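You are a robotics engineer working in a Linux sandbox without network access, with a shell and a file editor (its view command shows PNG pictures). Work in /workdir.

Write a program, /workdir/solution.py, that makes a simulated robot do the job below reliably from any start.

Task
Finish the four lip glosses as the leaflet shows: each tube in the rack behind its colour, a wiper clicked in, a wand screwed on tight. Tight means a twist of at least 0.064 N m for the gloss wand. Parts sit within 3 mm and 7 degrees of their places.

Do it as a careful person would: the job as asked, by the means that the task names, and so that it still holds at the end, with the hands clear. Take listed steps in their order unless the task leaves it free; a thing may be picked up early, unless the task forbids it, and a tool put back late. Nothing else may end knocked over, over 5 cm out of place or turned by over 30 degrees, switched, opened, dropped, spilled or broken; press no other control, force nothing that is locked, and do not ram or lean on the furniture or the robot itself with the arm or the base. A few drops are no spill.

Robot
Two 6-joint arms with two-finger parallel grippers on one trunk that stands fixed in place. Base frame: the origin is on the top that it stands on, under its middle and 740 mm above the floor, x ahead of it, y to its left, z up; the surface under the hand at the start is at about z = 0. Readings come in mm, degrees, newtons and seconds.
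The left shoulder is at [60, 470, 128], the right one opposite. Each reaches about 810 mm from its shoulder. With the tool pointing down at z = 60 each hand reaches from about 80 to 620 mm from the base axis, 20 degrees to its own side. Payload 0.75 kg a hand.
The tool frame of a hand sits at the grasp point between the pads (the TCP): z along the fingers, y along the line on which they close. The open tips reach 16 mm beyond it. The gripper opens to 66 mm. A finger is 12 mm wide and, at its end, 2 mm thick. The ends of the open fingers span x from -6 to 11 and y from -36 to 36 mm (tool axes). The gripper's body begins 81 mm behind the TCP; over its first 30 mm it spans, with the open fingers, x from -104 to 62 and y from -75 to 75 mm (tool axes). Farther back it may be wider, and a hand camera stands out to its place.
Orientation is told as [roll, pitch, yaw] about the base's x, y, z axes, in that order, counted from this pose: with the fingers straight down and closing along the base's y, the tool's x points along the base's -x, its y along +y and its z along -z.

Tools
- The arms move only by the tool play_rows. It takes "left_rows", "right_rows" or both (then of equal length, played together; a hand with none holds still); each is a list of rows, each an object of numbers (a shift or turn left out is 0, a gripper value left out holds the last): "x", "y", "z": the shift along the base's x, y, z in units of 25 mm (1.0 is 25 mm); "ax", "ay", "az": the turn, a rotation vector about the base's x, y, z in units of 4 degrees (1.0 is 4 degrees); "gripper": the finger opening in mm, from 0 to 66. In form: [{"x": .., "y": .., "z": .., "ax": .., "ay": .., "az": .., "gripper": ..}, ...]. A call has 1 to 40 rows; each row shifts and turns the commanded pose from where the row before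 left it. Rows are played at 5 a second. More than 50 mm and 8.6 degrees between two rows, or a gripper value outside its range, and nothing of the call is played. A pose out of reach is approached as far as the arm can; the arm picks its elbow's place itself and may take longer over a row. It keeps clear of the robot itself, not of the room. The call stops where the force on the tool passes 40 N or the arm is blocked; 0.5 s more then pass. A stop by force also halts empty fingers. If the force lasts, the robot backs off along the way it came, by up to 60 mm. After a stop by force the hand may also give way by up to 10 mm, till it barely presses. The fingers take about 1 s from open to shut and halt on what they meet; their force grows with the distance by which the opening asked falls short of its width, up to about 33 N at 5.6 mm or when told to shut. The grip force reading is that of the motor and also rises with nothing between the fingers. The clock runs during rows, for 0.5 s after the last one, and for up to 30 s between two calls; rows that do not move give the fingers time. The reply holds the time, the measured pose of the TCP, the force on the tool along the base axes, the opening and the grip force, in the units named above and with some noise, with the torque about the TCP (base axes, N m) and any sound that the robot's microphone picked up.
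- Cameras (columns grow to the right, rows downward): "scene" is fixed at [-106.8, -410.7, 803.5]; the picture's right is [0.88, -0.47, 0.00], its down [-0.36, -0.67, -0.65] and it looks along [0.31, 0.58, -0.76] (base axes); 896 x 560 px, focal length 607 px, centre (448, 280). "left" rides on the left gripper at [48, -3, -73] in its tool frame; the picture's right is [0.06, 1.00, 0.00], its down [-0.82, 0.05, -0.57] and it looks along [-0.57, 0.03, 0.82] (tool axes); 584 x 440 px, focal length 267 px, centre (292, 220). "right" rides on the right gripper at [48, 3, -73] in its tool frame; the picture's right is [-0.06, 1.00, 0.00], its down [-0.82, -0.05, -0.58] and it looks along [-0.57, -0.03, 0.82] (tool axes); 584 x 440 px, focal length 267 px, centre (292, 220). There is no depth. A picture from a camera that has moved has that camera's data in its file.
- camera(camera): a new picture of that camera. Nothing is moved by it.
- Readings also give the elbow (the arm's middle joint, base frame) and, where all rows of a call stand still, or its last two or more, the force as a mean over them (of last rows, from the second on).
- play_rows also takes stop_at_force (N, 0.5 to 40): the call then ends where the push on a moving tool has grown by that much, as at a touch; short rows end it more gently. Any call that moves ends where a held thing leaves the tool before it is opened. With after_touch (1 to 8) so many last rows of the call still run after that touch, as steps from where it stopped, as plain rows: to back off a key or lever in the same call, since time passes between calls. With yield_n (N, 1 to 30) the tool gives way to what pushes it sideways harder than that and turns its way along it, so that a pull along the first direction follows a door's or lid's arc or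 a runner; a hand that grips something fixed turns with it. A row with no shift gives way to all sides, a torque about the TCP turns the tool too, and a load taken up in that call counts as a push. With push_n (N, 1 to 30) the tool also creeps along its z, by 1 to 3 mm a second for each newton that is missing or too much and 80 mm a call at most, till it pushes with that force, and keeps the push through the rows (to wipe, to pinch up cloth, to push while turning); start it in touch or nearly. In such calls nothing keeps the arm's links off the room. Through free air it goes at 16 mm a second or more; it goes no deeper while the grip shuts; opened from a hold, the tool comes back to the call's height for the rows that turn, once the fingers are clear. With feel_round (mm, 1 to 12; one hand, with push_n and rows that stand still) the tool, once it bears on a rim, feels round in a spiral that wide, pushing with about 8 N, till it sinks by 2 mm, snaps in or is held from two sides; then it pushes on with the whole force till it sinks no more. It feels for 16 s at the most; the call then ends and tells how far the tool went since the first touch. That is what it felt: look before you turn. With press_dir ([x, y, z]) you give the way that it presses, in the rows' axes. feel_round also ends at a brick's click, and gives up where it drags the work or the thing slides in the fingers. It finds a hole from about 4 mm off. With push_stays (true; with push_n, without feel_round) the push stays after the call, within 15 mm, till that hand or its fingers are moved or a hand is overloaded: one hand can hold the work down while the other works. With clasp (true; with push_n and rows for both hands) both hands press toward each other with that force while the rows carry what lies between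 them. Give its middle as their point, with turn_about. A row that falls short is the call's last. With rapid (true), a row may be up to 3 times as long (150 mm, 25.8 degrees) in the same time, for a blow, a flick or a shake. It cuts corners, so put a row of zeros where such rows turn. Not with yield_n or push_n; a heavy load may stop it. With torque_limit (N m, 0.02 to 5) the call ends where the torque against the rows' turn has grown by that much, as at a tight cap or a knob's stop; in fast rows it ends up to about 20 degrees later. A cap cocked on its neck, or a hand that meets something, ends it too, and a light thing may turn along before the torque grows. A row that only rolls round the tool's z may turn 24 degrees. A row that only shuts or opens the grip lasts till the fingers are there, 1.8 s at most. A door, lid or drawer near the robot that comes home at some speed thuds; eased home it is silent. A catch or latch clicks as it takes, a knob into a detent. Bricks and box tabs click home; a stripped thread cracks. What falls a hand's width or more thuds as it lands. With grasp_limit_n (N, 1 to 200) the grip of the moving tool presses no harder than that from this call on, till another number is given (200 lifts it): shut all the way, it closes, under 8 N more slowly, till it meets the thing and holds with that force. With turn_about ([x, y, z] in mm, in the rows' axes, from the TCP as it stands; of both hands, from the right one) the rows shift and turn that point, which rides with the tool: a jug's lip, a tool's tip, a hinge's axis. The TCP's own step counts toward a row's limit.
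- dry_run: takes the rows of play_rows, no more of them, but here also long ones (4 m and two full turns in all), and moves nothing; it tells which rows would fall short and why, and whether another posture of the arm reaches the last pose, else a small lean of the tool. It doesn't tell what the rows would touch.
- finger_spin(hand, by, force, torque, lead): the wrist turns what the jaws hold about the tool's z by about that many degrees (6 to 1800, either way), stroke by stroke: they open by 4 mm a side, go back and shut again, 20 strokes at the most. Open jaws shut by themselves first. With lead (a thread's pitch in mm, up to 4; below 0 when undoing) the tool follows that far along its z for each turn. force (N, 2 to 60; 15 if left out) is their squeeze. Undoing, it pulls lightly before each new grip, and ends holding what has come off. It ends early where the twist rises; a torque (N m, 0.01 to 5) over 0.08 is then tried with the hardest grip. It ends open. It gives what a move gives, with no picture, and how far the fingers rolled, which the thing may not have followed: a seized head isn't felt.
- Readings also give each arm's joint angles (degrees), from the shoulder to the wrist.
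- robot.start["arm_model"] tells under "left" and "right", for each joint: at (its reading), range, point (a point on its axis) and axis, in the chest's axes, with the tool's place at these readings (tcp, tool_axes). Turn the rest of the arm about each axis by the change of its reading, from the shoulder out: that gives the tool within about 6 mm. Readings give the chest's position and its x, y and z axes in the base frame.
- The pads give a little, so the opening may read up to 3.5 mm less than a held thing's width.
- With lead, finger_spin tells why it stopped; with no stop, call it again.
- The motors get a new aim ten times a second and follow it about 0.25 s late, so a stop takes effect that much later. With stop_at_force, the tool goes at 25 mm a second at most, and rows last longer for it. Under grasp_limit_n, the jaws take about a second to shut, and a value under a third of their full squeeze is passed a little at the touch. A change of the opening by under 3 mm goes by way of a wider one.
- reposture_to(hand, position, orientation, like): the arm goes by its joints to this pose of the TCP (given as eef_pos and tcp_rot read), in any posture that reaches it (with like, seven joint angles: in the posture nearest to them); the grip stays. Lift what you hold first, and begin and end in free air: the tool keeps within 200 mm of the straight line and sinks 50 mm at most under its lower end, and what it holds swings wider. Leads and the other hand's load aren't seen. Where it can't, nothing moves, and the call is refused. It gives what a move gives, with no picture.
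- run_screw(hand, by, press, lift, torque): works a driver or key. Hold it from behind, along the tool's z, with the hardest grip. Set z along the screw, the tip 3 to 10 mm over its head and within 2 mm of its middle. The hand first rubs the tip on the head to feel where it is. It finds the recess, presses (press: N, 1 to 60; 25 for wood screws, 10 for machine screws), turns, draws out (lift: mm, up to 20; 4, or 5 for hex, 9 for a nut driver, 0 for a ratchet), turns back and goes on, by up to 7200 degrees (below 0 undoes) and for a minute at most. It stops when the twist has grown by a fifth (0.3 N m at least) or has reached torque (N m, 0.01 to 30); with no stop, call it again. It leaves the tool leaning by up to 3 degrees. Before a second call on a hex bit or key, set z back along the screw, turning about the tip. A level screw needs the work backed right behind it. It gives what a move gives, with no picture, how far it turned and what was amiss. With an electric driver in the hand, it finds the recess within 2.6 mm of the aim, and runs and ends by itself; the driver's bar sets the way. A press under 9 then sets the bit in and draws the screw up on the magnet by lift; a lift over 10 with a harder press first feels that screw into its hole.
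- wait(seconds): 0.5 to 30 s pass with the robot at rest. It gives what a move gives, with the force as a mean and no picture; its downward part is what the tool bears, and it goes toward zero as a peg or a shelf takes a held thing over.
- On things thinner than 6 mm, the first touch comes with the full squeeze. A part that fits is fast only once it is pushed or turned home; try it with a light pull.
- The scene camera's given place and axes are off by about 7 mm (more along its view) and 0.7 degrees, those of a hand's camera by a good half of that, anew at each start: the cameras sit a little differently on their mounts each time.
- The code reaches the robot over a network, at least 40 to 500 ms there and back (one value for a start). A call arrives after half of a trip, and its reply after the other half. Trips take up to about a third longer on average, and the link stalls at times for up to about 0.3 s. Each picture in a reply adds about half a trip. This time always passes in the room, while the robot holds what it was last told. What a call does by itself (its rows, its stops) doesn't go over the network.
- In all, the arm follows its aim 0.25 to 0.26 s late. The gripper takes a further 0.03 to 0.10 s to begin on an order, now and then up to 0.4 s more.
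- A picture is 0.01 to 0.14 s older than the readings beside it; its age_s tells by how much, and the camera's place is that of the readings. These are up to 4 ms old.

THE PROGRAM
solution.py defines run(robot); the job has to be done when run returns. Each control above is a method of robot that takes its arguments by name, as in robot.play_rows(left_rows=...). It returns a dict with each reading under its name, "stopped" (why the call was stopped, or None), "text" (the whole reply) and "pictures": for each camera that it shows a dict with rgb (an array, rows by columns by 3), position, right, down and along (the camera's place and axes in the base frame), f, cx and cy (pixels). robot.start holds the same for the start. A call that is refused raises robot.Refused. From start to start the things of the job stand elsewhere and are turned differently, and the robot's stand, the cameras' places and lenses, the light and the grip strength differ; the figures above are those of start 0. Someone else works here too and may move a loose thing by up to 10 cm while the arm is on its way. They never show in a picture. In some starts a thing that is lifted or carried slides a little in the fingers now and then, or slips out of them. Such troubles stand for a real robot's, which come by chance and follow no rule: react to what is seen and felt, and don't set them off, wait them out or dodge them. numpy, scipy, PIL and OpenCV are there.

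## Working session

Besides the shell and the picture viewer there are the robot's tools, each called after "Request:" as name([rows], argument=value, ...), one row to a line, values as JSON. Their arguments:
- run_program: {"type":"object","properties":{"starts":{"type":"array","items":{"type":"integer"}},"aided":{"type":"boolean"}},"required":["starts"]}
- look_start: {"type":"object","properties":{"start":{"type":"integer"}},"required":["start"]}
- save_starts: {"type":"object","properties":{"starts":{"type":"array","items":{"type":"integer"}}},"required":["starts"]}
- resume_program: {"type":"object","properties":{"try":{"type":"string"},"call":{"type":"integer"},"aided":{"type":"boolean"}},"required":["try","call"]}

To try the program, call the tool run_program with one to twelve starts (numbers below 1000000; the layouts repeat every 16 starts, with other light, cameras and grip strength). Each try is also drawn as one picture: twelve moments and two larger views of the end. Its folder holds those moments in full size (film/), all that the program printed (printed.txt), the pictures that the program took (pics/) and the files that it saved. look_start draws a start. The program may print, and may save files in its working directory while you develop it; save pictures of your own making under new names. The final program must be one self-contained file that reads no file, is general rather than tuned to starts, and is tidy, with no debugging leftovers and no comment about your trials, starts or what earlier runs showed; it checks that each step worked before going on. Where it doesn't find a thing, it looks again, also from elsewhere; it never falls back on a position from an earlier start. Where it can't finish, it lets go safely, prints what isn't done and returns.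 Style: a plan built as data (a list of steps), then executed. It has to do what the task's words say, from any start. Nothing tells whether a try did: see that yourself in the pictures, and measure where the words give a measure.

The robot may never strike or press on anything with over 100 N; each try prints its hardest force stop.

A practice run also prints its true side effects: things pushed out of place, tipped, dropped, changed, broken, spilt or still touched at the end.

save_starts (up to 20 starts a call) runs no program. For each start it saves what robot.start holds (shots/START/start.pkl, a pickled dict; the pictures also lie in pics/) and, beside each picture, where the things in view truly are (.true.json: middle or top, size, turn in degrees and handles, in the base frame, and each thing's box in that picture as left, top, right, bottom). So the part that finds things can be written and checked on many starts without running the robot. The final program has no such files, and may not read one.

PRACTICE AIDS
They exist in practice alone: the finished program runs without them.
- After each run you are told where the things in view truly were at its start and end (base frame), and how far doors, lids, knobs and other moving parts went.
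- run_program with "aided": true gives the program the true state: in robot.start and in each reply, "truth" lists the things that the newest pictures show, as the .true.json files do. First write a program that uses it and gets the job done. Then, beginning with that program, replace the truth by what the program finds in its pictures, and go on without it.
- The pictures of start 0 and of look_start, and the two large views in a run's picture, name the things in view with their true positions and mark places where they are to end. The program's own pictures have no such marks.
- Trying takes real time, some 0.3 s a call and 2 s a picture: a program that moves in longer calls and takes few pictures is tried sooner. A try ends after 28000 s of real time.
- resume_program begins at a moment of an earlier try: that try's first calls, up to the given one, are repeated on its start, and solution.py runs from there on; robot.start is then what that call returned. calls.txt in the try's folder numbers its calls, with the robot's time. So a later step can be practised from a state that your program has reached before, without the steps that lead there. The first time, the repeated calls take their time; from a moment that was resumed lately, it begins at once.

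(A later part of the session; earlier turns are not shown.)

```bash
cd /workdir; cat src/80_carry.py src/85_finish.py src/90_plan.py
```

```text
# ---------------------------------------------------------------- carrying a part to its seat

Grasp = collections.namedtuple("Grasp", "cost arm part hold spin shifts opening")
EASY = 18.0        # the cost up to which a carry is made without looking for a better way
DETOUR = 12.0      # the cost of setting a part down and taking it anew
RETRIES = [(0, 0), (0, 0), (-1, 0), (1, 0), (-0.5, 0.9), (-0.5, -0.9), (0.5, 0.9), (0.5, -0.9), (-2, 0), (2, 0),
           (-1.5, 1), (-1.5, -1), (0, 1.8), (0, -1.8)]      # in a part's capture


def spin_at(arm, part, hold, solids):
    """The cost and the spin with which a held part is best lowered into this pose."""
    return best_spin(arm, part, hold, [0 * UP, part.kind.entry[-1] * UP], part.kind.width + 10, solids)


def seat_holds(bench, seat):
    """The holds in which a part can be brought to the seat, each with its cost and its arm."""
    solids = bench.solids(*bench.column(seat.colour))
    holds = {lean: hold_of(seat.kind, lean, seat.kind.depths[0]) for lean in (0, 10, 20, 30, 40, 50, 55)}
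    return [(lean / 10 + spin_at(arm, seat, hold, solids)[0], arm, hold)
            for lean, hold in holds.items() for arm in bench.arms]


def any_holds(bench, kind):
    """The holds in which a part can at least be lifted, each with its cost and its arm."""
    leans = [0] + [side * lean for lean in (25, 50, 65, 80, 90, 105, 120, 135) for side in (1, -1)]
    holds = [(2 * i, hold_of(kind, lean, depth)) for i, depth in enumerate(kind.depths) for lean in leans]
    holds += [(6, hold_of(kind, 75, 5, roll)) for roll in (90, -90) if kind is WIPER]      # by its two ends
    return [(cost, arm, hold) for cost, hold in holds for arm in bench.arms]


def manner(arm, hold):
    return arm, *hold.place.round(1)


def best_grasp(bench, parts, holds):
    """The easiest way to take one of the parts in one of the holds."""
    best = Grasp(np.inf, *[None] * 6)
    for part in parts:
        solids = bench.solids(part)
        shifts = way_out(part, solids)
        for (onward, arm, hold), (extra, play) in itertools.product(sorted(holds, key=by_cost), ((0, 11), (2.5, 6))):
            least, opening = onward + extra + 4 * bench.fumbles[manner(arm, hold)], girth(part.kind, hold) + play
            if least < best.cost:
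                cost, spin = best_spin(arm, part, hold, shifts, opening, solids)
                best = min(best, Grasp(least + cost, arm, part, hold, spin, shifts, opening), key=by_cost)
    return best


def refit(bench, view, part, slack):
    """Bring a part's place up to date from one picture. Its height and its tilt are known better than that."""
    level = np.abs(part.pose.axes[2]) < 0.7
    spread = [*np.where(level, slack, 0.6), *np.where(level | (not part.stray), 0, 3)]
    found, score = match([view], part.kind, near_guesses(part.pose, slack), spread, bench.solids(part))
    if part.kind is WIPER:
        score *= tint_agrees([view], found)      # a bare neck has much the same outline
    if score < part.kind.sure - 0.1 or norm(found.pose.place - part.pose.place) > 3 * slack:
        part.stray = True
        raise Trouble(f"the {part.kind.name} is not where it was seen")
    part.pose = found.pose


def take(bench, grasp):
    """Find the part again, close the fingers on it and lift it clear."""
    _, arm, part, hold, spin, shifts, opening = grasp
    kind, balls = part.kind, hand_balls(opening)

    def tool(shift):
        return (part.pose.spun(spin) @ hold.inverse()).shifted(shift)

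    above = raised(tool(shifts[-1]), hand_balls(OPEN))
    refit(bench, bench.look_from_near(arm, above, part.landmarks(), 15, [part]), part, 4)
    lowest = raised(tool(shifts[-1]), balls, part.balls()[:, 2:].sum(1).max() + 10)
    nears = [lowest.shifted(UP * height) for height in (0, 8, 16, 28, 44)]
    near = nears[np.minimum(clearance(arm, arm.joints_for(stack(nears)), balls, bench.solids()), 7).argmax()]
    bench.travel(arm, near, opening)
    refit(bench, arm.look(), part, 2)
    arm.settle(tool(shifts[-1] + UP * (near.place - tool(shifts[-1]).place)[2]), kind.pad, 1.5, 3, 2.5)
    bench.fumbles[manner(arm, hold)] += 1
    part.stray = True
    for shift in shifts[::-1]:
        glide(arm, tool(shift), kind.pad, 16)
    width, load = arm.grip(0, kind.squeeze), Thing(kind, hold, part.colour)
    if not spans(width, load):
        arm.grip(opening)
        raise Trouble(f"the fingers shut to {width:.1f} mm, not on the {kind.name}")
    bench.fumbles[manner(arm, hold)] -= 1
    origin, arm.load = arm.pose(), load
    bench.loose.remove(part)
    for shift in shifts[1:]:
        arm.go(origin.shifted(shift), 8)
    rise(arm, step=12)


def check_load(view):
    """Measure how the part lies in the fingers: it may have slid or swung."""
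    load, kind = view.arm.load, view.arm.load.kind
    spread = [2, 0.7, 2, 1, 4, 1.5 * (kind is TUBE)]
    found, score = match([view], kind, [view.tool @ load.pose], spread, None)
    if score < kind.sure + 0.25:
        swings = [Pose(kind.pad, turn([0, angle, 0])) @ Pose(kind.pad).inverse() for angle in (-12, 0, 12)]
        slides = [Pose(UP * kind.length * slide) for slide in (0.06, -0.06, -0.13, -0.2)]
        guesses = [view.tool @ swing @ load.pose @ slide for swing in swings for slide in slides]
        other, better = match([view], kind, guesses, spread, None)
        if better > score + 0.1:
            found, score = other, better
    if score < 0.2 or not spans(view.width, load):
        raise Trouble(f"the {kind.name} is not in the fingers")
    load.pose = view.tool.inverse() @ found.pose


def see_rack(bench, view):
    """The rack's pose as one picture has it, or None. The bench follows suit."""
    rack, load, found = bench.fixtures[RACK], view.arm.load, find_rack(view, bench.order)
    screens = Solids(bench.blocks(rack) + (placed(load.blocks(), view.tool) if load else []))
    guesses = [rack.pose] + ([found[0]] if found and norm(found[0].place - rack.pose.place) > 6 else [])
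    for guess in guesses:
        pose, score = fit([view], RACK.shape, guess, [3, 3, 1.5, 0.3, 0.3, 1.5], (8, 5, 3, 2), screens)
        dots = pose.outer(DOTS)
        shown = view.shows(view.pixels(dots)) & ~screens.hide(view.camera.place, dots)
        right = np.array([dot_colour(view, dot) for dot in dots]) == bench.order
        if score > 0.55 and (right & shown).sum() > shown.sum() / 2:
            bench.set_rack(Pose(at_height(pose.place, 0), about_z(heading(pose.axes[:, 0]))))
            return pose
    return None


def seat_for_load(bench, arm, colour):
    """The pose that the held part is to have in the rack."""
    seat = bench.seat(arm.load.kind, colour)
    spin = spin_at(arm, seat, arm.load.pose, bench.solids(*bench.column(colour)))[1]
    if spin is None:
        raise Trouble(f"the {colour} pocket is out of this grasp's reach")
    return seat.pose.spun(spin)


def find_seat(bench, arm, colour):
    """With the part held high, look for the rack, which may have been moved: ahead first, then to all sides."""
    misses = 0
    for _ in range(8):
        before, tool = bench.fixtures[RACK].pose, seat_for_load(bench, arm, colour) @ arm.load.pose.inverse()
        tool = Pose(tool.place, straightened(tool.axes, 20 if misses else 35))
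        above = raised(tool, hand_balls(arm.width, arm.load), CLEAR + 30 * bool(misses))
        points = np.vstack(bench.dots() + DOT[::8, None]) + 70 * (misses > 1) * about_z(90 * misses)[0]
        view = bench.look_from_near(arm, above, points, 45)
        check_load(view)
        misses = 0 if see_rack(bench, view) else misses + 1
        if not misses and not bench.rack_moved(before):
            return
    raise Trouble("the rack is not where it was seen")


def see_seat(bench, arm, colour):
    """Look at the part and at the opening that takes it in one picture. Gives the part's pose there, or None."""
    seat, below, before = seat_for_load(bench, arm, colour), bench.column(colour)[-1:], bench.fixtures[RACK].pose
    nearest = bench.dots()[norm(bench.dots() - seat.place).argsort()[:3]]
    points = below[0].pose.outer(ring(11, 0)[::4]) if below else np.vstack(nearest + DOT[::8, None])
    hover = seat.shifted(UP * (arm.load.kind.entry[-1] + (23 if below else 43))) @ arm.load.pose.inverse()
    view = bench.look_from_near(arm, hover, points, 22, below)
    check_load(view)
    rack = see_rack(bench, view)
    if bench.rack_moved(before) or not (rack or below):
        return None
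    if rack:
        seat = rack @ before.inverse() @ seat
    for part in below:
        guesses = near_guesses(part.pose.shifted(UP * (rack.place[2] if rack else 0)), 2.5)
        screens = Solids(bench.blocks(part) + placed(arm.load.blocks(), view.tool))
        found, score = match([view], part.kind, guesses, [2, 2, 0.5, 1, 1, 0], screens, (5, 3, 2))
        if score < part.kind.sure - 0.05:
            return None
        seat = Pose(at_height(found.pose.place, seat.place[2]), seat.axes)
    return seat


def aim_at_seat(bench, arm, colour):
    for _ in range(3):
        seat = see_seat(bench, arm, colour)
        if seat:
            return seat
        find_seat(bench, arm, colour)
    raise Trouble(f"the {colour} seat does not show from close by")


def let_in(bench, arm, seat):
    """Lower the load into its seat, step by step, until something holds it up. Tells whether it went in."""
    kind, snaps = arm.load.kind, arm.snaps
    mouth = seat.shifted(UP * (kind.entry[-1] - 1)) @ arm.load.pose.inverse()
    bench.travel(arm, mouth.shifted(UP * 13))
    glide(arm, mouth.shifted(UP * 3), arm.load.tip(), 5)
    for start, depth in zip((0, *kind.entry), kind.entry):
        goals = [mouth.shifted(-UP * each) for each in np.linspace(start, depth, 4)[1:]]
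        arm.follow(arm.joints_for(stack(goals)), touching=True)
        reached = mouth.place[2] - arm.pose().place[2]
        if reached < depth - min(4, kind.entry[-1] / 3) or arm.snaps > snaps:
            break
    below_fingers = kind.length + arm.load.pose.inner(finger(arm.width, 1, 0))[:, 2].min()
    return reached > min(below_fingers, kind.entry[-1]) / 2 or arm.snaps > snaps


def put(bench, arm, aim):
    """Let the load into the pose that `aim` finds for it. Where it jams, look again and try a little aside."""
    kind = arm.load.kind
    for attempt, (ahead, aside) in enumerate(RETRIES):
        if attempt:
            arm.go(arm.pose().shifted(UP * 25), 8)
        if let_in(bench, arm, aim() @ Pose([ahead * kind.capture - kind.beyond, aside * kind.capture, 0])):
            return
    raise Trouble(f"the {kind.name} does not go into its place")


def release(arm):
    """Open the fingers and leave upward. Gives the part as it was let go."""
    part, arm.load = Thing(arm.load.kind, arm.pose() @ arm.load.pose, arm.load.colour), None
    arm.grip(part.kind.width + 10)
    rise(arm, 30, 14)
    return part


def rests(bench, kind, near):
    """Poses in which a part can be left near a point: on bare spots of the mat, or a wand in its stand."""
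    spots = bench.bare[Solids(TRUNK + bench.blocks()).distance(bench.bare) > 55]
    spots = spots[norm(spots - near).argsort()[:16:2]]
    poses = [Pose(at_height(spot + axes[:, 2] * kind.length / 2, top), axes)
             for tilt, top in kind.lying.items() for spot in spots for axes in tilted_axes(tilt)]
    if kind is not WAND:
        return poses + [Pose(at_height(spot, kind.length)) for spot in spots]
    return poses + [slot for slot in bench.slots(kind)
                    if all(norm(part.pose.place - slot.place) > 30 for part in bench.loose)]


def at_rest(kind, pose):
    """The pose into which a part sinks that is let go in this one."""
    tilt, top = min(kind.lying.items())
    lying = Pose(at_height(pose.place, top), about_z(heading(pose.axis)) @ turn([0, tilt, 0]))
    return lying if pose.axis[2] < 0 else pose


def set_down(bench, arm, holds):
    """Bring the load to rest where it is easiest to take it again in one of the holds."""
    kind, solids, best = arm.load.kind, bench.solids(), (np.inf, None)
    for pose in rests(bench, kind, (arm.pose().place + bench.fixtures[RACK].pose.place) / 2):
        cost, spin = spin_at(arm, Thing(kind, pose), arm.load.pose, solids)
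        if cost < best[0]:
            again = best_grasp(bench, [Thing(kind, at_rest(kind, pose))], holds).cost
            best = min(best, (cost + min(again, 50), pose.spun(spin)), key=by_cost)
    if best[1] is None:
        raise Trouble(f"there is no place to set the {kind.name} down")

    def aim():
        bench.travel(arm, raised(best[1] @ arm.load.pose.inverse(), hand_balls(arm.width, arm.load)))
        check_load(arm.look())
        return best[1]

    put(bench, arm, aim)


def let_go(bench, arm, holds):
    """Set the load down if it is still in the fingers. Either way, note where to look for it."""
    kind = arm.load.kind
    try:
        if spans(arm.grip(0, kind.squeeze), arm.load):
            set_down(bench, arm, holds)
    finally:
        lost = not spans(arm.width, arm.load)
        part = release(arm)
        while lost and bench.solids().distance(part.heart()) > 8:
            part.pose = part.pose.shifted(-4 * UP)
        part.stray = True
        bench.loose.append(part)


def choose_grasp(bench, seat, holds):
    """The best way to take a part for the seat. Strays go first, while the rack has room.

    A part that lies too awkwardly is first moved to a better place.
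    """
    def at_hand(strays_only):
        parts = [part for part in bench.loose if part.kind is seat.kind and part.colour in (None, seat.colour)]
        if not parts:
            raise Trouble(f"no {seat.kind.name} for the {seat.colour} gloss is in the pictures")
        return [part for part in parts if part.stray or not strays_only]

    for strays_only, bearable in ((True, EASY), (False, np.inf)):
        grasp = best_grasp(bench, at_hand(strays_only), holds)
        if grasp.cost > EASY:
            aside = best_grasp(bench, at_hand(strays_only), any_holds(bench, seat.kind))
            if aside.cost < min(bearable, grasp.cost - DETOUR - min(holds, key=by_cost)[0]):
                with_part(bench, aside, holds, None)
                bench.examine(seat.kind, bench.loose.pop().heart())
                grasp = best_grasp(bench, at_hand(strays_only), holds)
        if grasp.cost <= EASY:
            break
    if grasp.part is None:
        raise Trouble(f"no hand can bring a {seat.kind.name} to the {seat.colour} pocket")
    return grasp


def with_part(bench, grasp, holds, colour):
    """Take a part and seat it in this colour's column. Without a colour, or after trouble, set it down."""
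    arm = grasp.arm
    try:
        take(bench, grasp)
        if colour:
            find_seat(bench, arm, colour)
            put(bench, arm, lambda: aim_at_seat(bench, arm, colour))
            bench.mounted[grasp.part.kind, colour] = bench.seat(grasp.part.kind, colour)
            release(arm)
    finally:
        if arm.load:
            let_go(bench, arm, holds)


def mount(bench, kind, colour):
    """Bring a part of this kind to its seat in the column of this colour, and see that it stands there."""
    seat = bench.seat(kind, colour)
    for part in bench.loose:
        if part.kind is kind and norm(part.pose.place - seat.pose.place) < 6.5 and part.pose.axis[2] > 0.95:
            bench.loose.remove(part)
            bench.mounted[kind, colour] = seat
            return
    holds = seat_holds(bench, seat)
    grasp = choose_grasp(bench, seat, holds)
    arm, snaps = grasp.arm, grasp.arm.snaps
    with_part(bench, grasp, holds, colour)
    part = bench.mounted[kind, colour]
    part.fast = kind is WIPER and arm.snaps > snaps
    view = bench.look_from_near(arm, arm.pose(), part.pose.outer(ring(9, 0)[::4]), 22, bench.column(colour))
    refit(bench, view, part, 2.5)
    part.pose = bench.seat(kind, colour).pose
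# ---------------------------------------------------------------- clicking and screwing

PITCH, THREAD = 2.75, 720.0      # the wand's thread: mm a turn, and degrees in all
CAP_OPENING = 32.0


def look_over(bench, arm, part, above):
    """From about this tool pose, make sure that the rack stands where it did, and find the part on it."""
    before, points = bench.fixtures[RACK].pose, np.vstack([part.pose.outer(ring(9, 0)[::2]), bench.dots()])
    view = bench.look_from_near(arm, above, points, 15, bench.column(part.colour))
    seen = see_rack(bench, view) or any([see_rack(bench, each) for each in bench.look_round(arm, bench.dots(), 2)])
    if not seen or bench.rack_moved(before):
        raise Trouble("the rack is not where it was seen")
    refit(bench, view, part, 2.5)


def click(bench, kind, colour):
    """Press the wiper into the tube's neck with the fingertips, until it snaps."""
    wiper, solids = bench.mounted[kind, colour], bench.solids(*bench.column(colour))
    hold = Pose([3.5, 0, 16], FINGERS_DOWN)
    plans = [(*best_spin(arm, wiper, hold, [0 * UP], 6, solids), arm) for arm in bench.arms]
    _, spin, arm = min(plans, key=lambda plan: plan[0] + 2 * (plan[2] in bench.parked))
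    if spin is None:
        raise Trouble(f"no hand reaches the {colour} wiper from above")
    look_over(bench, arm, wiper, raised(wiper.pose.spun(spin) @ hold.inverse(), hand_balls(OPEN)))
    goal, snaps = wiper.pose.spun(spin) @ hold.inverse(), arm.snaps
    bench.travel(arm, goal.shifted(UP * 14), 6)
    glide(arm, goal.shifted(UP * 4), hold.place, 6)
    for depth in range(4, 35, 6):
        goals = [goal.shifted(-UP * each) for each in (depth - 3, depth, depth)]
        if arm.play(arm.joints_for(stack(goals)), touching=True) or arm.snaps > snaps:
            break
    rise(arm, 30, 10)
    bench.presses[colour] += 1
    wiper.fast = arm.snaps > snaps or bench.presses[colour] > 2      # found in its seat after each full press
    if not wiper.fast:
        wiper.stray = True
        raise Trouble(f"the {colour} wiper did not snap in")


def over_cap(arm, top, roll):
    """The posture with the pads round a cap whose top is there, and the wrist rolled clockwise by so much."""
    return np.r_[arm.joints_for(Pose(top - UP * 6, FINGERS_DOWN))[:5], arm.chain.sense * roll]


def free_rolls(bench, arm, wand):
    """The longest run of wrist rolls over the cap that keeps the hand clear: its cost, the arm, and its ends."""
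    rolls = np.arange(-140, 141, 10)
    q = np.array([over_cap(arm, wand.pose.place - UP * 5, roll) for roll in rolls])
    free = clearance(arm, q, hand_balls(CAP_OPENING), bench.solids(*bench.column(wand.colour))) > 6
    runs = np.split(rolls, np.flatnonzero(np.diff(free)) + 1)[int(not free[0])::2]
    first, last = max(runs, key=len, default=rolls[:1])[[0, -1]]
    return strain(arm, q).min() + (600 / (last - first) if last - first >= 40 else np.inf), arm, first, last


def tighten(bench, kind, colour):
    """Screw the wand down stroke by stroke, and draw it tight against the end of its thread."""
    wand, turned = bench.mounted[kind, colour], bench.turned
    cost, arm, first, last = min((free_rolls(bench, arm, wand) for arm in bench.arms), key=by_cost)
    if np.isinf(cost):
        raise Trouble(f"no hand has room to turn the {colour} wand")
    look_over(bench, arm, wand, raised(arm.pose(over_cap(arm, wand.pose.place, first)), hand_balls(OPEN), CLEAR + 10))
    top, budget = at_height(wand.pose.place, kind.top), turned[colour] + 1.5 * THREAD

    def roll():
        return arm.chain.sense * arm.q[5]

    def posture(at, further=0.0):
        return over_cap(arm, top - UP * PITCH * np.clip(turned[colour] + further, 0, THREAD) / 360, at)

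    def twist(by, step, limit):
        """Turn the cap, and tell whether the twist grew by the limit."""
        start = roll()
        path = np.linspace(arm.q, posture(start + by, by), int(abs(by) / step) + 2)[1:]
        stopped = arm.play(path, torque_limit=limit)
        turned[colour] += roll() - start
        return bool(stopped)

    def stroke():
        """Turn on as far as the wrist has room. Tells whether the cap stood firm against twice the twist asked."""
        while last - roll() > 12:
            if twist(min(100, last - roll()), 8 if turned[colour] < THREAD - 140 else 5, 0.06) and last - roll() > 12:
                before = turned[colour]
                if twist(min(24, last - roll()), 1.5, 0.13) and turned[colour] - before < 10:
                    return True
        return False

    bench.travel(arm, arm.pose(posture(first)).shifted(UP * 34), CAP_OPENING)
    arm.settle(arm.pose(posture(first)).shifted(UP * 32), (0, 0, 11), 1.5, 3, 2.5)
    glide(arm, arm.pose(posture(first)), (0, 0, 11), 16)
    try:
        while turned[colour] < budget:
            if abs(arm.grip(0) - kind.width) > 3:
                raise Trouble(f"the fingers do not hold the {colour} cap")
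            if stroke():
                wand.fast = turned[colour] > THREAD - 60
                if turned[colour] < THREAD / 2:
                    twist(first - roll(), 5, 0.3)      # a cap that went on askew is undone
                break
            arm.grip(CAP_OPENING)
            arm.follow(arm.sweep(arm.q, posture(first)))
            arm.settle(arm.pose(posture(first)), (0, 0, 11), 1, 1.5, 3, 3)
    finally:
        arm.grip(CAP_OPENING)
        rise(arm, 30, 14)
    if not wand.fast:
        raise Trouble(f"the {colour} wand is not tight after {turned[colour]:.0f} degrees")
# ---------------------------------------------------------------- the plan

Step = collections.namedtuple("Step", "text action kind colour")
SHIFTS = (0, 0, 20, -20, 10, -10)      # for each try of a step: how far from their usual places the cameras survey


def build_plan():
    """The leaflet's steps: all tubes, then all wipers, then all wands."""
    plan = [Step("stand the tube in the rack", mount, TUBE, colour) for colour in COLOURS]
    for colour in COLOURS:
        plan.append(Step("set a wiper in the neck", mount, WIPER, colour))
        plan.append(Step("click the wiper in", click, WIPER, colour))
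    plan += [Step("set a wand in the tube", mount, WAND, colour) for colour in COLOURS]
    plan += [Step("screw the wand tight", tighten, WAND, colour) for colour in COLOURS]
    return plan


def is_done(bench, step):
    part = bench.mounted.get((step.kind, step.colour))
    return bool(part) and not part.stray and (step.action is mount or part.fast)


def next_step(bench, plan, tries):
    """The first step that is not done, leaving out each gloss whose next step has had all its tries."""
    waiting = [step for step in plan if not is_done(bench, step)]
    stuck = {step.colour for step in waiting if tries[step] == len(SHIFTS)}
    return next((step for step in waiting if step.colour not in stuck), None)


def run(robot):
    bench, plan, tries = Bench(robot), build_plan(), collections.Counter()
    troubles = (Trouble, robot.Refused, ValueError)
    while step := next_step(bench, plan, tries):
        tries[step] += 1
        try:
            if not bench.known:
                bench.survey(SHIFTS[tries[step] - 1])
            step.action(bench, step.kind, step.colour)
        except troubles as trouble:
            print(f"{step.colour}, {step.text}: {trouble}")
            bench.known = False
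    for arm in bench.arms:
        try:
            bench.park(arm)
        except troubles as trouble:
            print(f"parking the {arm.name} arm: {trouble}")
    undone = [step for step in plan if not is_done(bench, step)]
    for step in undone:
        print(f"Not done: {step.colour}, {step.text}")
    if not undone:
        print("All four glosses are finished.")
```

```bash
cd /workdir; cat src/30_view.py src/50_find.py
```

```text
# ---------------------------------------------------------------- pictures

MAT = np.array([116, 130, 116], np.float32)      # pictures are balanced to give the mat this colour


def light(rgb):
    return rgb[..., 1]


def dark(rgb):
    return -rgb[..., 1]


def green(rgb):
    return rgb[..., 1] - (rgb[..., 0] + rgb[..., 2]) / 2


def not_green(rgb):
    return -green(rgb)


def copper(rgb):
    return rgb[..., 0] - rgb[..., 2] + np.maximum(rgb[..., 1] - 200, 0)


def vivid(rgb):
    return np.maximum(rgb[..., 0], rgb[..., 2]) - rgb[..., 1]


def any_colour(rgb):
    """Every change of colour counts as an edge."""
    return rgb


def share(channel, rgb):
    """A colour channel as a share of the brightness, so that shade does not change it."""
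    return channel(rgb) / (rgb.max(-1) + 15)


def finger(width, side, back):
    """Corners of a finger in tool axes, from its tip to `back` mm behind it."""
    tip = np.array([[8.3, -0.17, 16.07], [-1.38, -0.17, 16.07], [8.3, 1.91, 16.07], [-1.38, 1.91, 16.07]])
    taper = np.array([[0.202, 0.1, -1], [-0.359, 0.1, -1], [0.202, 0.434, -1], [-0.359, 0.434, -1]])
    return (np.vstack([tip, tip + back * taper]) + [0, width / 2, 0]) * [1, side, 1]


class View:
    """A picture of a hand's camera, with the joint readings at which it was taken."""

    def __init__(self, arm, q, picture):
        self.arm, self.q, self.width = arm, q, arm.width
        self.focal, self.middle = picture["f"], np.array([picture["cx"], picture["cy"]]) - 0.5
        rgb = picture["rgb"].astype(np.float32)
        few = rgb[::4, ::4].reshape(-1, 3)
        mat = few[(share(green, few) > 0.035) & (light(few) > 60)]
        if len(mat) > 500:
            arm.mat_colours.append(np.median(mat, 0))
        glare = np.clip((rgb.min(-1, keepdims=True) - 215) / 40, 0, 1)
        self.rgb = rgb * (MAT / np.median(arm.mat_colours or [MAT], 0)).astype(np.float32) * (1 - glare) + 255 * glare
        self.errors = None
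        self.aim()

    def aim(self):
        """Bring the camera's pose, and what the fingers hide, up to date with the calibration."""
        if self.errors is self.arm.errors:
            return
        self.errors, self.tool = self.arm.errors, self.arm.pose(self.q)
        self.camera = self.tool @ self.arm.mount()
        self.hidden = np.zeros(self.rgb.shape[:2], np.uint8)
        for side in (1, -1):
            knuckle = box((-45, 19), side * (self.width / 2 + np.array([8, 90])), (-30, -45))
            for solid in (finger(self.width, side, 66), knuckle):
                self.hidden |= self.silhouette(self.tool.outer(solid))
        self.hidden = cv2.dilate(self.hidden, np.ones((7, 7)))

    def pixels(self, points):
        seen = self.camera.inner(points)
        return seen[..., :2] / np.maximum(seen[..., 2:], 5) * self.focal + self.middle

    def rays(self, pixels):
        slopes = (np.asarray(pixels, float) - self.middle) / self.focal
        return unit(np.concatenate([slopes, np.ones_like(slopes[..., :1])], -1) @ self.camera.axes.T)

    def hit(self, pixels, z):
        """Where the rays through these pixels meet the level z."""
        rays = self.rays(pixels)
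        return self.camera.place + rays * (z - self.camera.place[2]) / np.minimum(rays[..., 2:], -0.05)

    def sample(self, pixels, image=None):
        image = self.rgb if image is None else image
        grid = np.reshape(pixels, (-1, np.shape(pixels)[-2], 2)).astype(np.float32)
        values = cv2.remap(image, grid, None, cv2.INTER_LINEAR, borderMode=cv2.BORDER_REPLICATE)
        return values.reshape(np.shape(pixels)[:-1] + image.shape[2:])

    def shows(self, pixels, margin=3, fingers=True):
        inside = np.all((pixels > margin) & (pixels < np.array(self.rgb.shape[1::-1]) - 1 - margin), -1)
        return inside & (self.sample(pixels, self.hidden) == 0) if fingers else inside

    def silhouette(self, points):
        hull = cv2.convexHull(np.clip(self.pixels(points) * 16, -1e5, 1e5).round().astype(np.int32))
        return cv2.fillConvexPoly(np.zeros(self.rgb.shape[:2], np.uint8), hull, 1, shift=4)

    def outline(self, points):
        """Points round the outline of a convex solid, and the outward directions there in the picture."""
        pixels = self.pixels(points)
        first = cv2.convexHull(pixels.astype(np.float32), returnPoints=False)[:, 0]
        second = np.roll(first, -1)
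        sides = pixels[second] - pixels[first]
        ends = np.r_[0, np.cumsum(norm(sides))]
        marks = np.linspace(0, ends[-1], int(np.clip(ends[-1] / 2.5, 16, 120)), endpoint=False)
        side, part = np.divmod(np.interp(marks, ends, np.arange(len(ends))), 1)
        side = side.astype(int) % len(first)
        along = points[first][side] + part[:, None] * (points[second] - points[first])[side]
        return along, unit(sides[side]) @ [[0, -1], [1, 0]]

    def edges(self, pixels, normals, channel, reach):
        """Seek, along each normal, the step by which the channel falls outward. Gives offsets and sizes."""
        offsets = np.arange(-reach - 1.5, reach + 1.6, 0.5)
        lines = pixels[:, None] + normals[:, None] * offsets[:, None]
        beside = (normals @ [[0, 0.8], [-0.8, 0]])[:, None]
        profile = channel(self.sample(lines - beside) + self.sample(lines) + self.sample(lines + beside)) / 3
        fall = profile[:, :-2] - profile[:, 2:]
        fall = cv2.GaussianBlur(fall, (5, 1), 1.0)
        if fall.ndim == 3:
            fall = norm(fall) / 2
        before, here, after = fall[:, :-2], fall[:, 1:-1], fall[:, 2:]
        peaks = here * (here >= before) * (here >= after) * np.exp(-(offsets[2:-2] / (1.2 * reach)) ** 2)
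        best = np.arange(len(pixels)), peaks.argmax(1)
        bend = np.minimum(before - 2 * here + after, -1e-6)[best]
        offset = offsets[2:-2][best[1]] + 0.25 * np.clip((before - after)[best] / bend, -2, 2)
        return offset, np.where(peaks[best] > 0, here[best], 0)

    def trace(self, shape, pose, reach, screens=None, fingers=True):
        """Match a shape's outlines with edges: its points, their edges' pixels, normals and strengths, a count."""
        pieces = []
        for solid, channel in shape:
            thick = np.ptp(solid[:, 2]) > 0
            if thick or unit(self.camera.place - pose.place) @ pose.axis > 0.2:
                points, normals = self.outline(pose.outer(solid))
                pieces.append((points, self.pixels(points), normals, channel, thick))
        found, framed, count = [np.zeros((0, 8))], 0, 0
        for points, pixels, normals, channel, thick in pieces:
            shown = self.shows(pixels, fingers=fingers)
            for _, rim, outward, _, covers in pieces:
                if thick and covers and rim is not pixels:
                    shown &= ((pixels[:, None] - rim) * outward).sum(-1).max(1) > 1
            framed += shown.sum()
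            if screens:
                shown &= ~screens.hide(self.camera.place, points)
            offset, size = self.edges(pixels, normals, channel, reach)
            good = shown & (size > 1.5)
            found.append(np.c_[pose.inner(points), pixels + normals * offset[:, None], normals, size][good])
            count += shown.sum()
        found, count = np.vstack(found), max(count, 0.4 * framed)      # a glimpse of an outline proves little
        return found[:, :3], found[:, 3:5], found[:, 5:7], np.minimum(found[:, 7] / 7, 1), count


def fit(views, shape, guess, spread, reaches=(6, 4, 2.5, 2), screens=None, fingers=True):
    """Fit a shape's pose to pictures. `spread` tells how far it may shift and turn in its own axes.

    Gives the pose and the share of the outline that lies on edges.
    """
    spread, change, pose = np.array(spread, float), np.zeros(6), guess
    for reach in reaches:
        traces = [view.trace(shape, pose, reach, screens, fingers) for view in views]
        strengths = np.concatenate([trace[3] for trace in traces])
        for _ in range(3):
            misses, slopes = [], []
            for view, (points, pixels, normals, _, _) in zip(views, traces):
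                seen = view.camera.inner(pose.outer(points))
                across = (normals * seen[:, :2]).sum(1) / seen[:, 2]
                push = np.c_[normals, -across] * view.focal / seen[:, 2:] @ view.camera.axes.T @ guess.axes
                lever = points @ pose.axes.T @ guess.axes
                slopes.append(np.c_[push, np.radians(np.cross(lever, push))] * spread)
                misses.append(((pixels - view.middle) * normals).sum(1) - across * view.focal)
            misses, slopes = np.concatenate(misses), np.vstack(slopes)
            weighted = slopes.T * strengths / (1 + (misses * 3 / reach) ** 2)
            change += np.linalg.solve(weighted @ slopes + np.eye(6), weighted @ misses - change)
            pose = guess @ Pose((change * spread)[:3], turn((change * spread)[3:]))
    return pose, strengths @ np.exp(-misses ** 2 / 1.5) / max(sum(trace[4] for trace in traces), 12)
# ---------------------------------------------------------------- finding things

CELL = 4.0
GRID = box(np.arange(20, 620, CELL), np.arange(-600, 600, CELL), (0,)).reshape(150, 300, 3)


def dot_colour(view, middle):
    """The name of the colour that a picture shows round a point, or None."""
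    rgb = np.median(view.sample(view.pixels(middle + DOT / 2)), 0)
    gaps = norm(np.array(list(COLOURS.values())) - rgb / (rgb.max() + 1e-6))
    return list(COLOURS)[gaps.argmin()] if gaps.min() < 0.3 and share(vivid, rgb) > 0.085 else None


def find_dots(view):
    """The coloured dots that a picture shows on the level of the rack's top: colour and pixel of each."""
    image, dots = share(vivid, cv2.GaussianBlur(view.rgb, (0, 0), 0.8)), []
    masks = [(image > level).astype(np.uint8) for level in (0.22, 0.14, 0.09)]      # bright light bleaches them
    contours = [each for mask in masks for each in cv2.findContours(mask, cv2.RETR_LIST, cv2.CHAIN_APPROX_NONE)[0]]
    for contour in contours:
        pixels = contour[:, 0].astype(float)
        if len(pixels) < 14 or any(norm(pixel - pixels.mean(0)) < 8 for _, pixel in dots):
            continue
        points = view.hit(pixels, RACK_TOP)
        radii = norm(points - points.mean(0))
        if not 5.5 < radii.mean() < 11 or radii.std() > 0.16 * radii.mean():
            continue
        if norm(points.mean(0)) > WORK_RADIUS or view.shows(pixels, 1).mean() < 0.85:
            continue
        pose, score = fit([view], [(DOT, any_colour)], Pose(points.mean(0)), [2, 2, 15, 0, 0, 0], (3, 2))
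        if score > 0.55 and dot_colour(view, pose.place):
            dots.append((dot_colour(view, pose.place), view.pixels(pose.place)))
    return dots


def lay_flat(model, points):
    """The pose on the table that takes the model's points to these, and the worst gap that is left."""
    a, b = ((each - each.mean(0))[:, :2] @ [1, 1j] for each in (model, points))
    axes = about_z(np.degrees(np.angle(np.vdot(a, b))))
    pose = Pose(at_height(points.mean(0) - axes @ model.mean(0), 0), axes)
    return pose, norm(pose.outer(model) - points).max()


def find_rack(view, order=None):
    """The rack's pose, its colours in order, and the dots that it was found by. None if it is not seen.

    Until the order is known, all four dots must show, and the pockets' side is told by the rack's body.
    """
    dots = find_dots(view)
    for count in (4, 3, 2) if order else (4,):
        best = None
        for chosen in itertools.combinations(dots, count):
            names, pixels = [name for name, _ in chosen], np.array([pixel for _, pixel in chosen])
            if len(set(names)) < count:
                continue
            points = view.hit(pixels, RACK_TOP)
            along = np.argsort(norm(points - points[norm(points - points[0]).argmax()]))
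            for colours in [order] if order else [[names[i] for i in way] for way in (along, along[::-1])]:
                model = DOTS[[colours.index(name) for name in names]]
                pose, gap = lay_flat(model, points)
                body = view.pixels(pose.outer(box(np.linspace(-100, 100, 21), (-28, 0, 26), (RACK_TOP,))))
                bare = share(green, view.sample(body))[view.shows(body)] > 0.05
                if gap < 3 + 0.07 * np.ptp(model[:, 0]) and len(bare) and bare.mean() < 0.4:
                    if best is None or bare.mean() + gap / 50 < best[0]:
                        best = bare.mean() + gap / 50, pose, colours, model, pixels
        if best:
            return best[1:]
    return None


def marks(view, kind):
    """How much each pixel looks like a thing of this kind."""
    rgb = view.rgb
    if kind is WIPER:
        rims = cv2.morphologyEx(rgb.min(-1), cv2.MORPH_TOPHAT, np.ones((9, 9)))
        return np.clip((rims - 20) / 20, 0, 2.5)
    if kind is TUBE:
        return np.clip(share(vivid, rgb) * 12 - 2, 0, 1)
    if kind is WAND:
        return np.clip(share(copper, rgb) * 12 - 1.6, 0, 1)
    if kind is LEAFLET:
        return 1.0 * (light(rgb) > 115) * (np.abs(share(green, rgb)) < 0.045) - (share(green, rgb) > 0.06)
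    return np.clip(share(not_green, rgb) / 0.06, -1, 1)


def level_maps(views, kind, levels, known=(), ground=None):
    """How much each cell of the grid looks like a thing of this kind, at each level, by all pictures.

    What the known blocks cover in a picture is left out, and so is all that lies off the ground's cells.
    """
    total, count = 0.0, 0.7
    for view in views:
        free = np.pad(1 - view.hidden[7:-7, 7:-7], 7).astype(np.float32)
        for middle, half, _ in known:
            free *= 1 - view.silhouette(middle.outer(box(*np.outer(half + 1.5, [-1, 1]))))
        if ground is not None:
            pixels = np.indices(free.shape[::-1]).T
            free *= view.sample((view.hit(pixels, 0) - GRID[0, 0])[..., 1::-1] / CELL, ground)
        image = cv2.GaussianBlur(np.dstack([marks(view, kind).astype(np.float32) * free, free]), (0, 0), 3)
        steep = unit(GRID - view.camera.place)[..., 2] < -0.5
        seen = view.sample(np.array([view.pixels(GRID + [0, 0, z]) for z in levels]), image)
        total, count = total + steep * seen[..., 0], count + steep * seen[..., 1]
    return total / count


def find_patch(evidence, half, headings):
    """The pose of the rectangle whose rim best parts the evidence from its lack, and how well it does."""
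    around = box(*[np.arange(-60, 61) * CELL] * 2, (0,)).reshape(121, 121, 3)
    best = (None, -np.inf)
    for angle in headings:
        beyond = (np.abs(around @ about_z(angle))[..., :2] - half).max(-1)
        kernel = np.clip(-beyond / CELL, -1, 1) * (np.abs(beyond) < 24)
        agreement = cv2.filter2D(evidence, -1, kernel / np.abs(kernel).sum(), borderType=cv2.BORDER_CONSTANT)
        if agreement.max() > best[1]:
            best = Pose(GRID.reshape(-1, 3)[agreement.argmax()], about_z(angle)), agreement.max()
    return best


def find_leaflet(views):
    """The leaflet's pose: the middle of its foot, with x pointing the way that it leans."""
    pose, score = find_patch(level_maps(views, LEAFLET, [2])[0], (40, 210), np.arange(-30, 31, 1.5))
    if score < 0.3:
        raise Trouble("the leaflet is not in the pictures")
    return pose @ Pose([-40, 0, 0])


def find_trays(views):
    """The poses of the two trays, but for quarter turns."""
    evidence, poses = level_maps(views, TUBE_TRAY, [5])[0], []
    for _ in range(2):
        pose, score = find_patch(evidence, (120, 120), range(0, 90, 3))
        if score < 0.45:
            raise Trouble("a tray is not in the pictures")
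        evidence[np.abs(pose.inner(GRID)).max(-1) < 120] = -0.5
        poses.append(fit(best_views(views, pose.place), TRAY_SHAPE, pose, [6, 6, 0, 0, 0, 3], (8, 5, 3))[0])
    return poses


def find_bare_spots(views):
    """Points round which the mat is bare."""
    evidence = cv2.blur(level_maps(views, TUBE_TRAY, [0])[0], (21, 21))
    return GRID[::10, ::10][evidence[::10, ::10] < -0.5]


def best_views(views, point, count=5):
    """The pictures that show a point largest."""
    showing = [view for view in views if view.shows(view.pixels(point + ring(8, 0)), 5).mean() > 0.8]
    return sorted(showing, key=lambda view: norm(view.camera.place - point))[:count]


def find_blobs(views, kind, known):
    """Points over the mat or a tray at which many pictures show something like this kind of part."""
    ground = cv2.medianBlur((np.abs(level_maps(views, TUBE_TRAY, [3])[0]) > 0.5).astype(np.uint8), 3)
    ground = cv2.morphologyEx(ground, cv2.MORPH_CLOSE, np.ones((21, 21)))
    levels = np.arange(8, 98, 6) if kind is not WIPER else np.r_[7:38:5, 57:73:5]
    votes = level_maps(views, kind, levels, known, ground) * ground
    points = GRID + np.multiply.outer(levels, UP)[:, None, None]
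    points, votes = points[votes > 0.2], votes[votes > 0.2]
    free = (Solids(known).distance(points) > 1) & (norm(points) < WORK_RADIUS)
    points, votes, found = points[free], votes[free], []
    while len(points) and len(found) < 6:
        gaps = norm(points - points[votes.argmax()])
        found.append(np.average(points[gaps < 16], 0, np.maximum(votes[gaps < 16] - 0.8 * votes.max(), 0)))
        points, votes = points[gaps > 24], votes[gaps > 24]
    return found


def inner_colours(views, part):
    return np.vstack([view.sample(view.pixels(part.pose.outer(part.kind.core))) for view in views])


def tint_agrees(views, part):
    """How well the colours within a part's outline suit its kind, from 0 to 1."""
    rgb = inner_colours(views, part)
    if part.kind is WIPER:
        suits = np.abs(share(green, rgb)) < 0.045
    else:
        suits = (share(vivid if part.kind is TUBE else copper, rgb) > 0.14) | (rgb.min(-1) > 190)
    return min(1, 1.6 * suits.mean())


def tube_hue(views, tube):
    rgb = inner_colours(views, tube)
    r, g, b = np.median(rgb[share(vivid, rgb) >= np.percentile(share(vivid, rgb), 60)], 0)
    return np.degrees(np.arctan2(0.87 * (g - b), r - (g + b) / 2))


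def near_guesses(pose, slack):
    return [pose.shifted(shift) for shift in box(*[(-slack, 0, slack)] * 2, (0,))]


def match(views, kind, guesses, spread, screens, reaches=(8, 5, 3, 2)):
    """Fit a part from each of some guesses. Gives the best, and how well its edges agree."""
    if not views:
        return Thing(kind, guesses[0]), 0.0
    pose, score = max((fit(views, kind.shape, guess, spread, reaches, screens) for guess in guesses), key=by_score)
    return Thing(kind, pose), score


def recognise(views, kind, guess, spread, screens, reaches):
    """Fit a part that may not be there at all: its colour has to agree as well."""
    part, score = match(views, kind, [guess], spread, screens, reaches)
    return part, score and score * tint_agrees(views, part)


def match_slot(views, kind, pose, screens):
    return recognise(best_views(views, pose.place), kind, pose, [2.5, 2.5, 1, 0, 0, 0], screens, (6, 4, 2))


def tilted_axes(tilt):
    return [about_z(angle) @ turn([0, tilt, 0]) for angle in range(0, 360, 30)]


def match_stray(views, kind, heart, screens, floors):
    """Fit a part of which only the place is known, standing or lying any way, as long as something bears it."""
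    views = best_views(views, heart)
    attitudes = tilted_axes(min(kind.lying)) + [about_z(angle) for angle in ((0, 30, 60) if kind is TUBE else (0,))]
    spread = [4, 4, 4, 12, 12, 12 if kind is TUBE else 0]

    def attempt(guess, count, reaches):
        part, score = recognise(views[:count], kind, guess, spread, screens, reaches)
        if kind is TUBE:      # only its neck tells one end from the other
            score *= 0.8 + 0.5 * fit(views[:count], NECK, part.pose, [1, 1, 1, 0, 0, 0], (3, 2), screens)[1]
        gaps, radii = part.gaps(screens), part.balls()[:, 3]
        floating, sunk = gaps.min() - 3, -min(*gaps[radii == radii[0]], *part.gaps(floors)) - 2.5
        score /= 1 + (max(floating, 0) / 8) ** 2 + (max(sunk, 0) / 5) ** 2
        return part, score * (0.85 if part.pose.axis[2] < -0.5 else 1)

    def roughly(point):
        """The likeliest poses of a part whose heart is about there."""
        guesses = [Pose(point + kind.heart * axes[:, 2], axes) for axes in attitudes + [FINGERS_DOWN]]
        return [part.pose for part, _ in sorted((attempt(guess, 4, (7, 4)) for guess in guesses), key=by_score)[-5:]]

    def shaken(part):
        """Poses round a fit, which may have caught on the wrong edges: slid, swung, or found anew."""
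        middle = Pose(part.heart())
        slides = [np.eye(3)[i] * size * step for i, size in enumerate((kind.width, kind.width, kind.length / 2))
                  for step in (-0.36, -0.17, 0.17, 0.36)]
        return ([part.pose @ Pose(slide) for slide in slides] + roughly(middle.place)
                + [middle.spun(angle) @ middle.inverse() @ part.pose for angle in (-10, -4, 4, 10, 180)])

    guesses, best = roughly(heart), (None, -1)
    while (found := max((attempt(guess, 5, (5, 3, 2)) for guess in guesses), key=by_score))[1] > best[1] + 0.01:
        best, guesses = found, shaken(found[0]) if found[1] > 0.1 else [found[0].pose]
    best[0].pose = best[0].pose.shifted(UP * max(0, -best[0].gaps(floors).min()))
    return best
```

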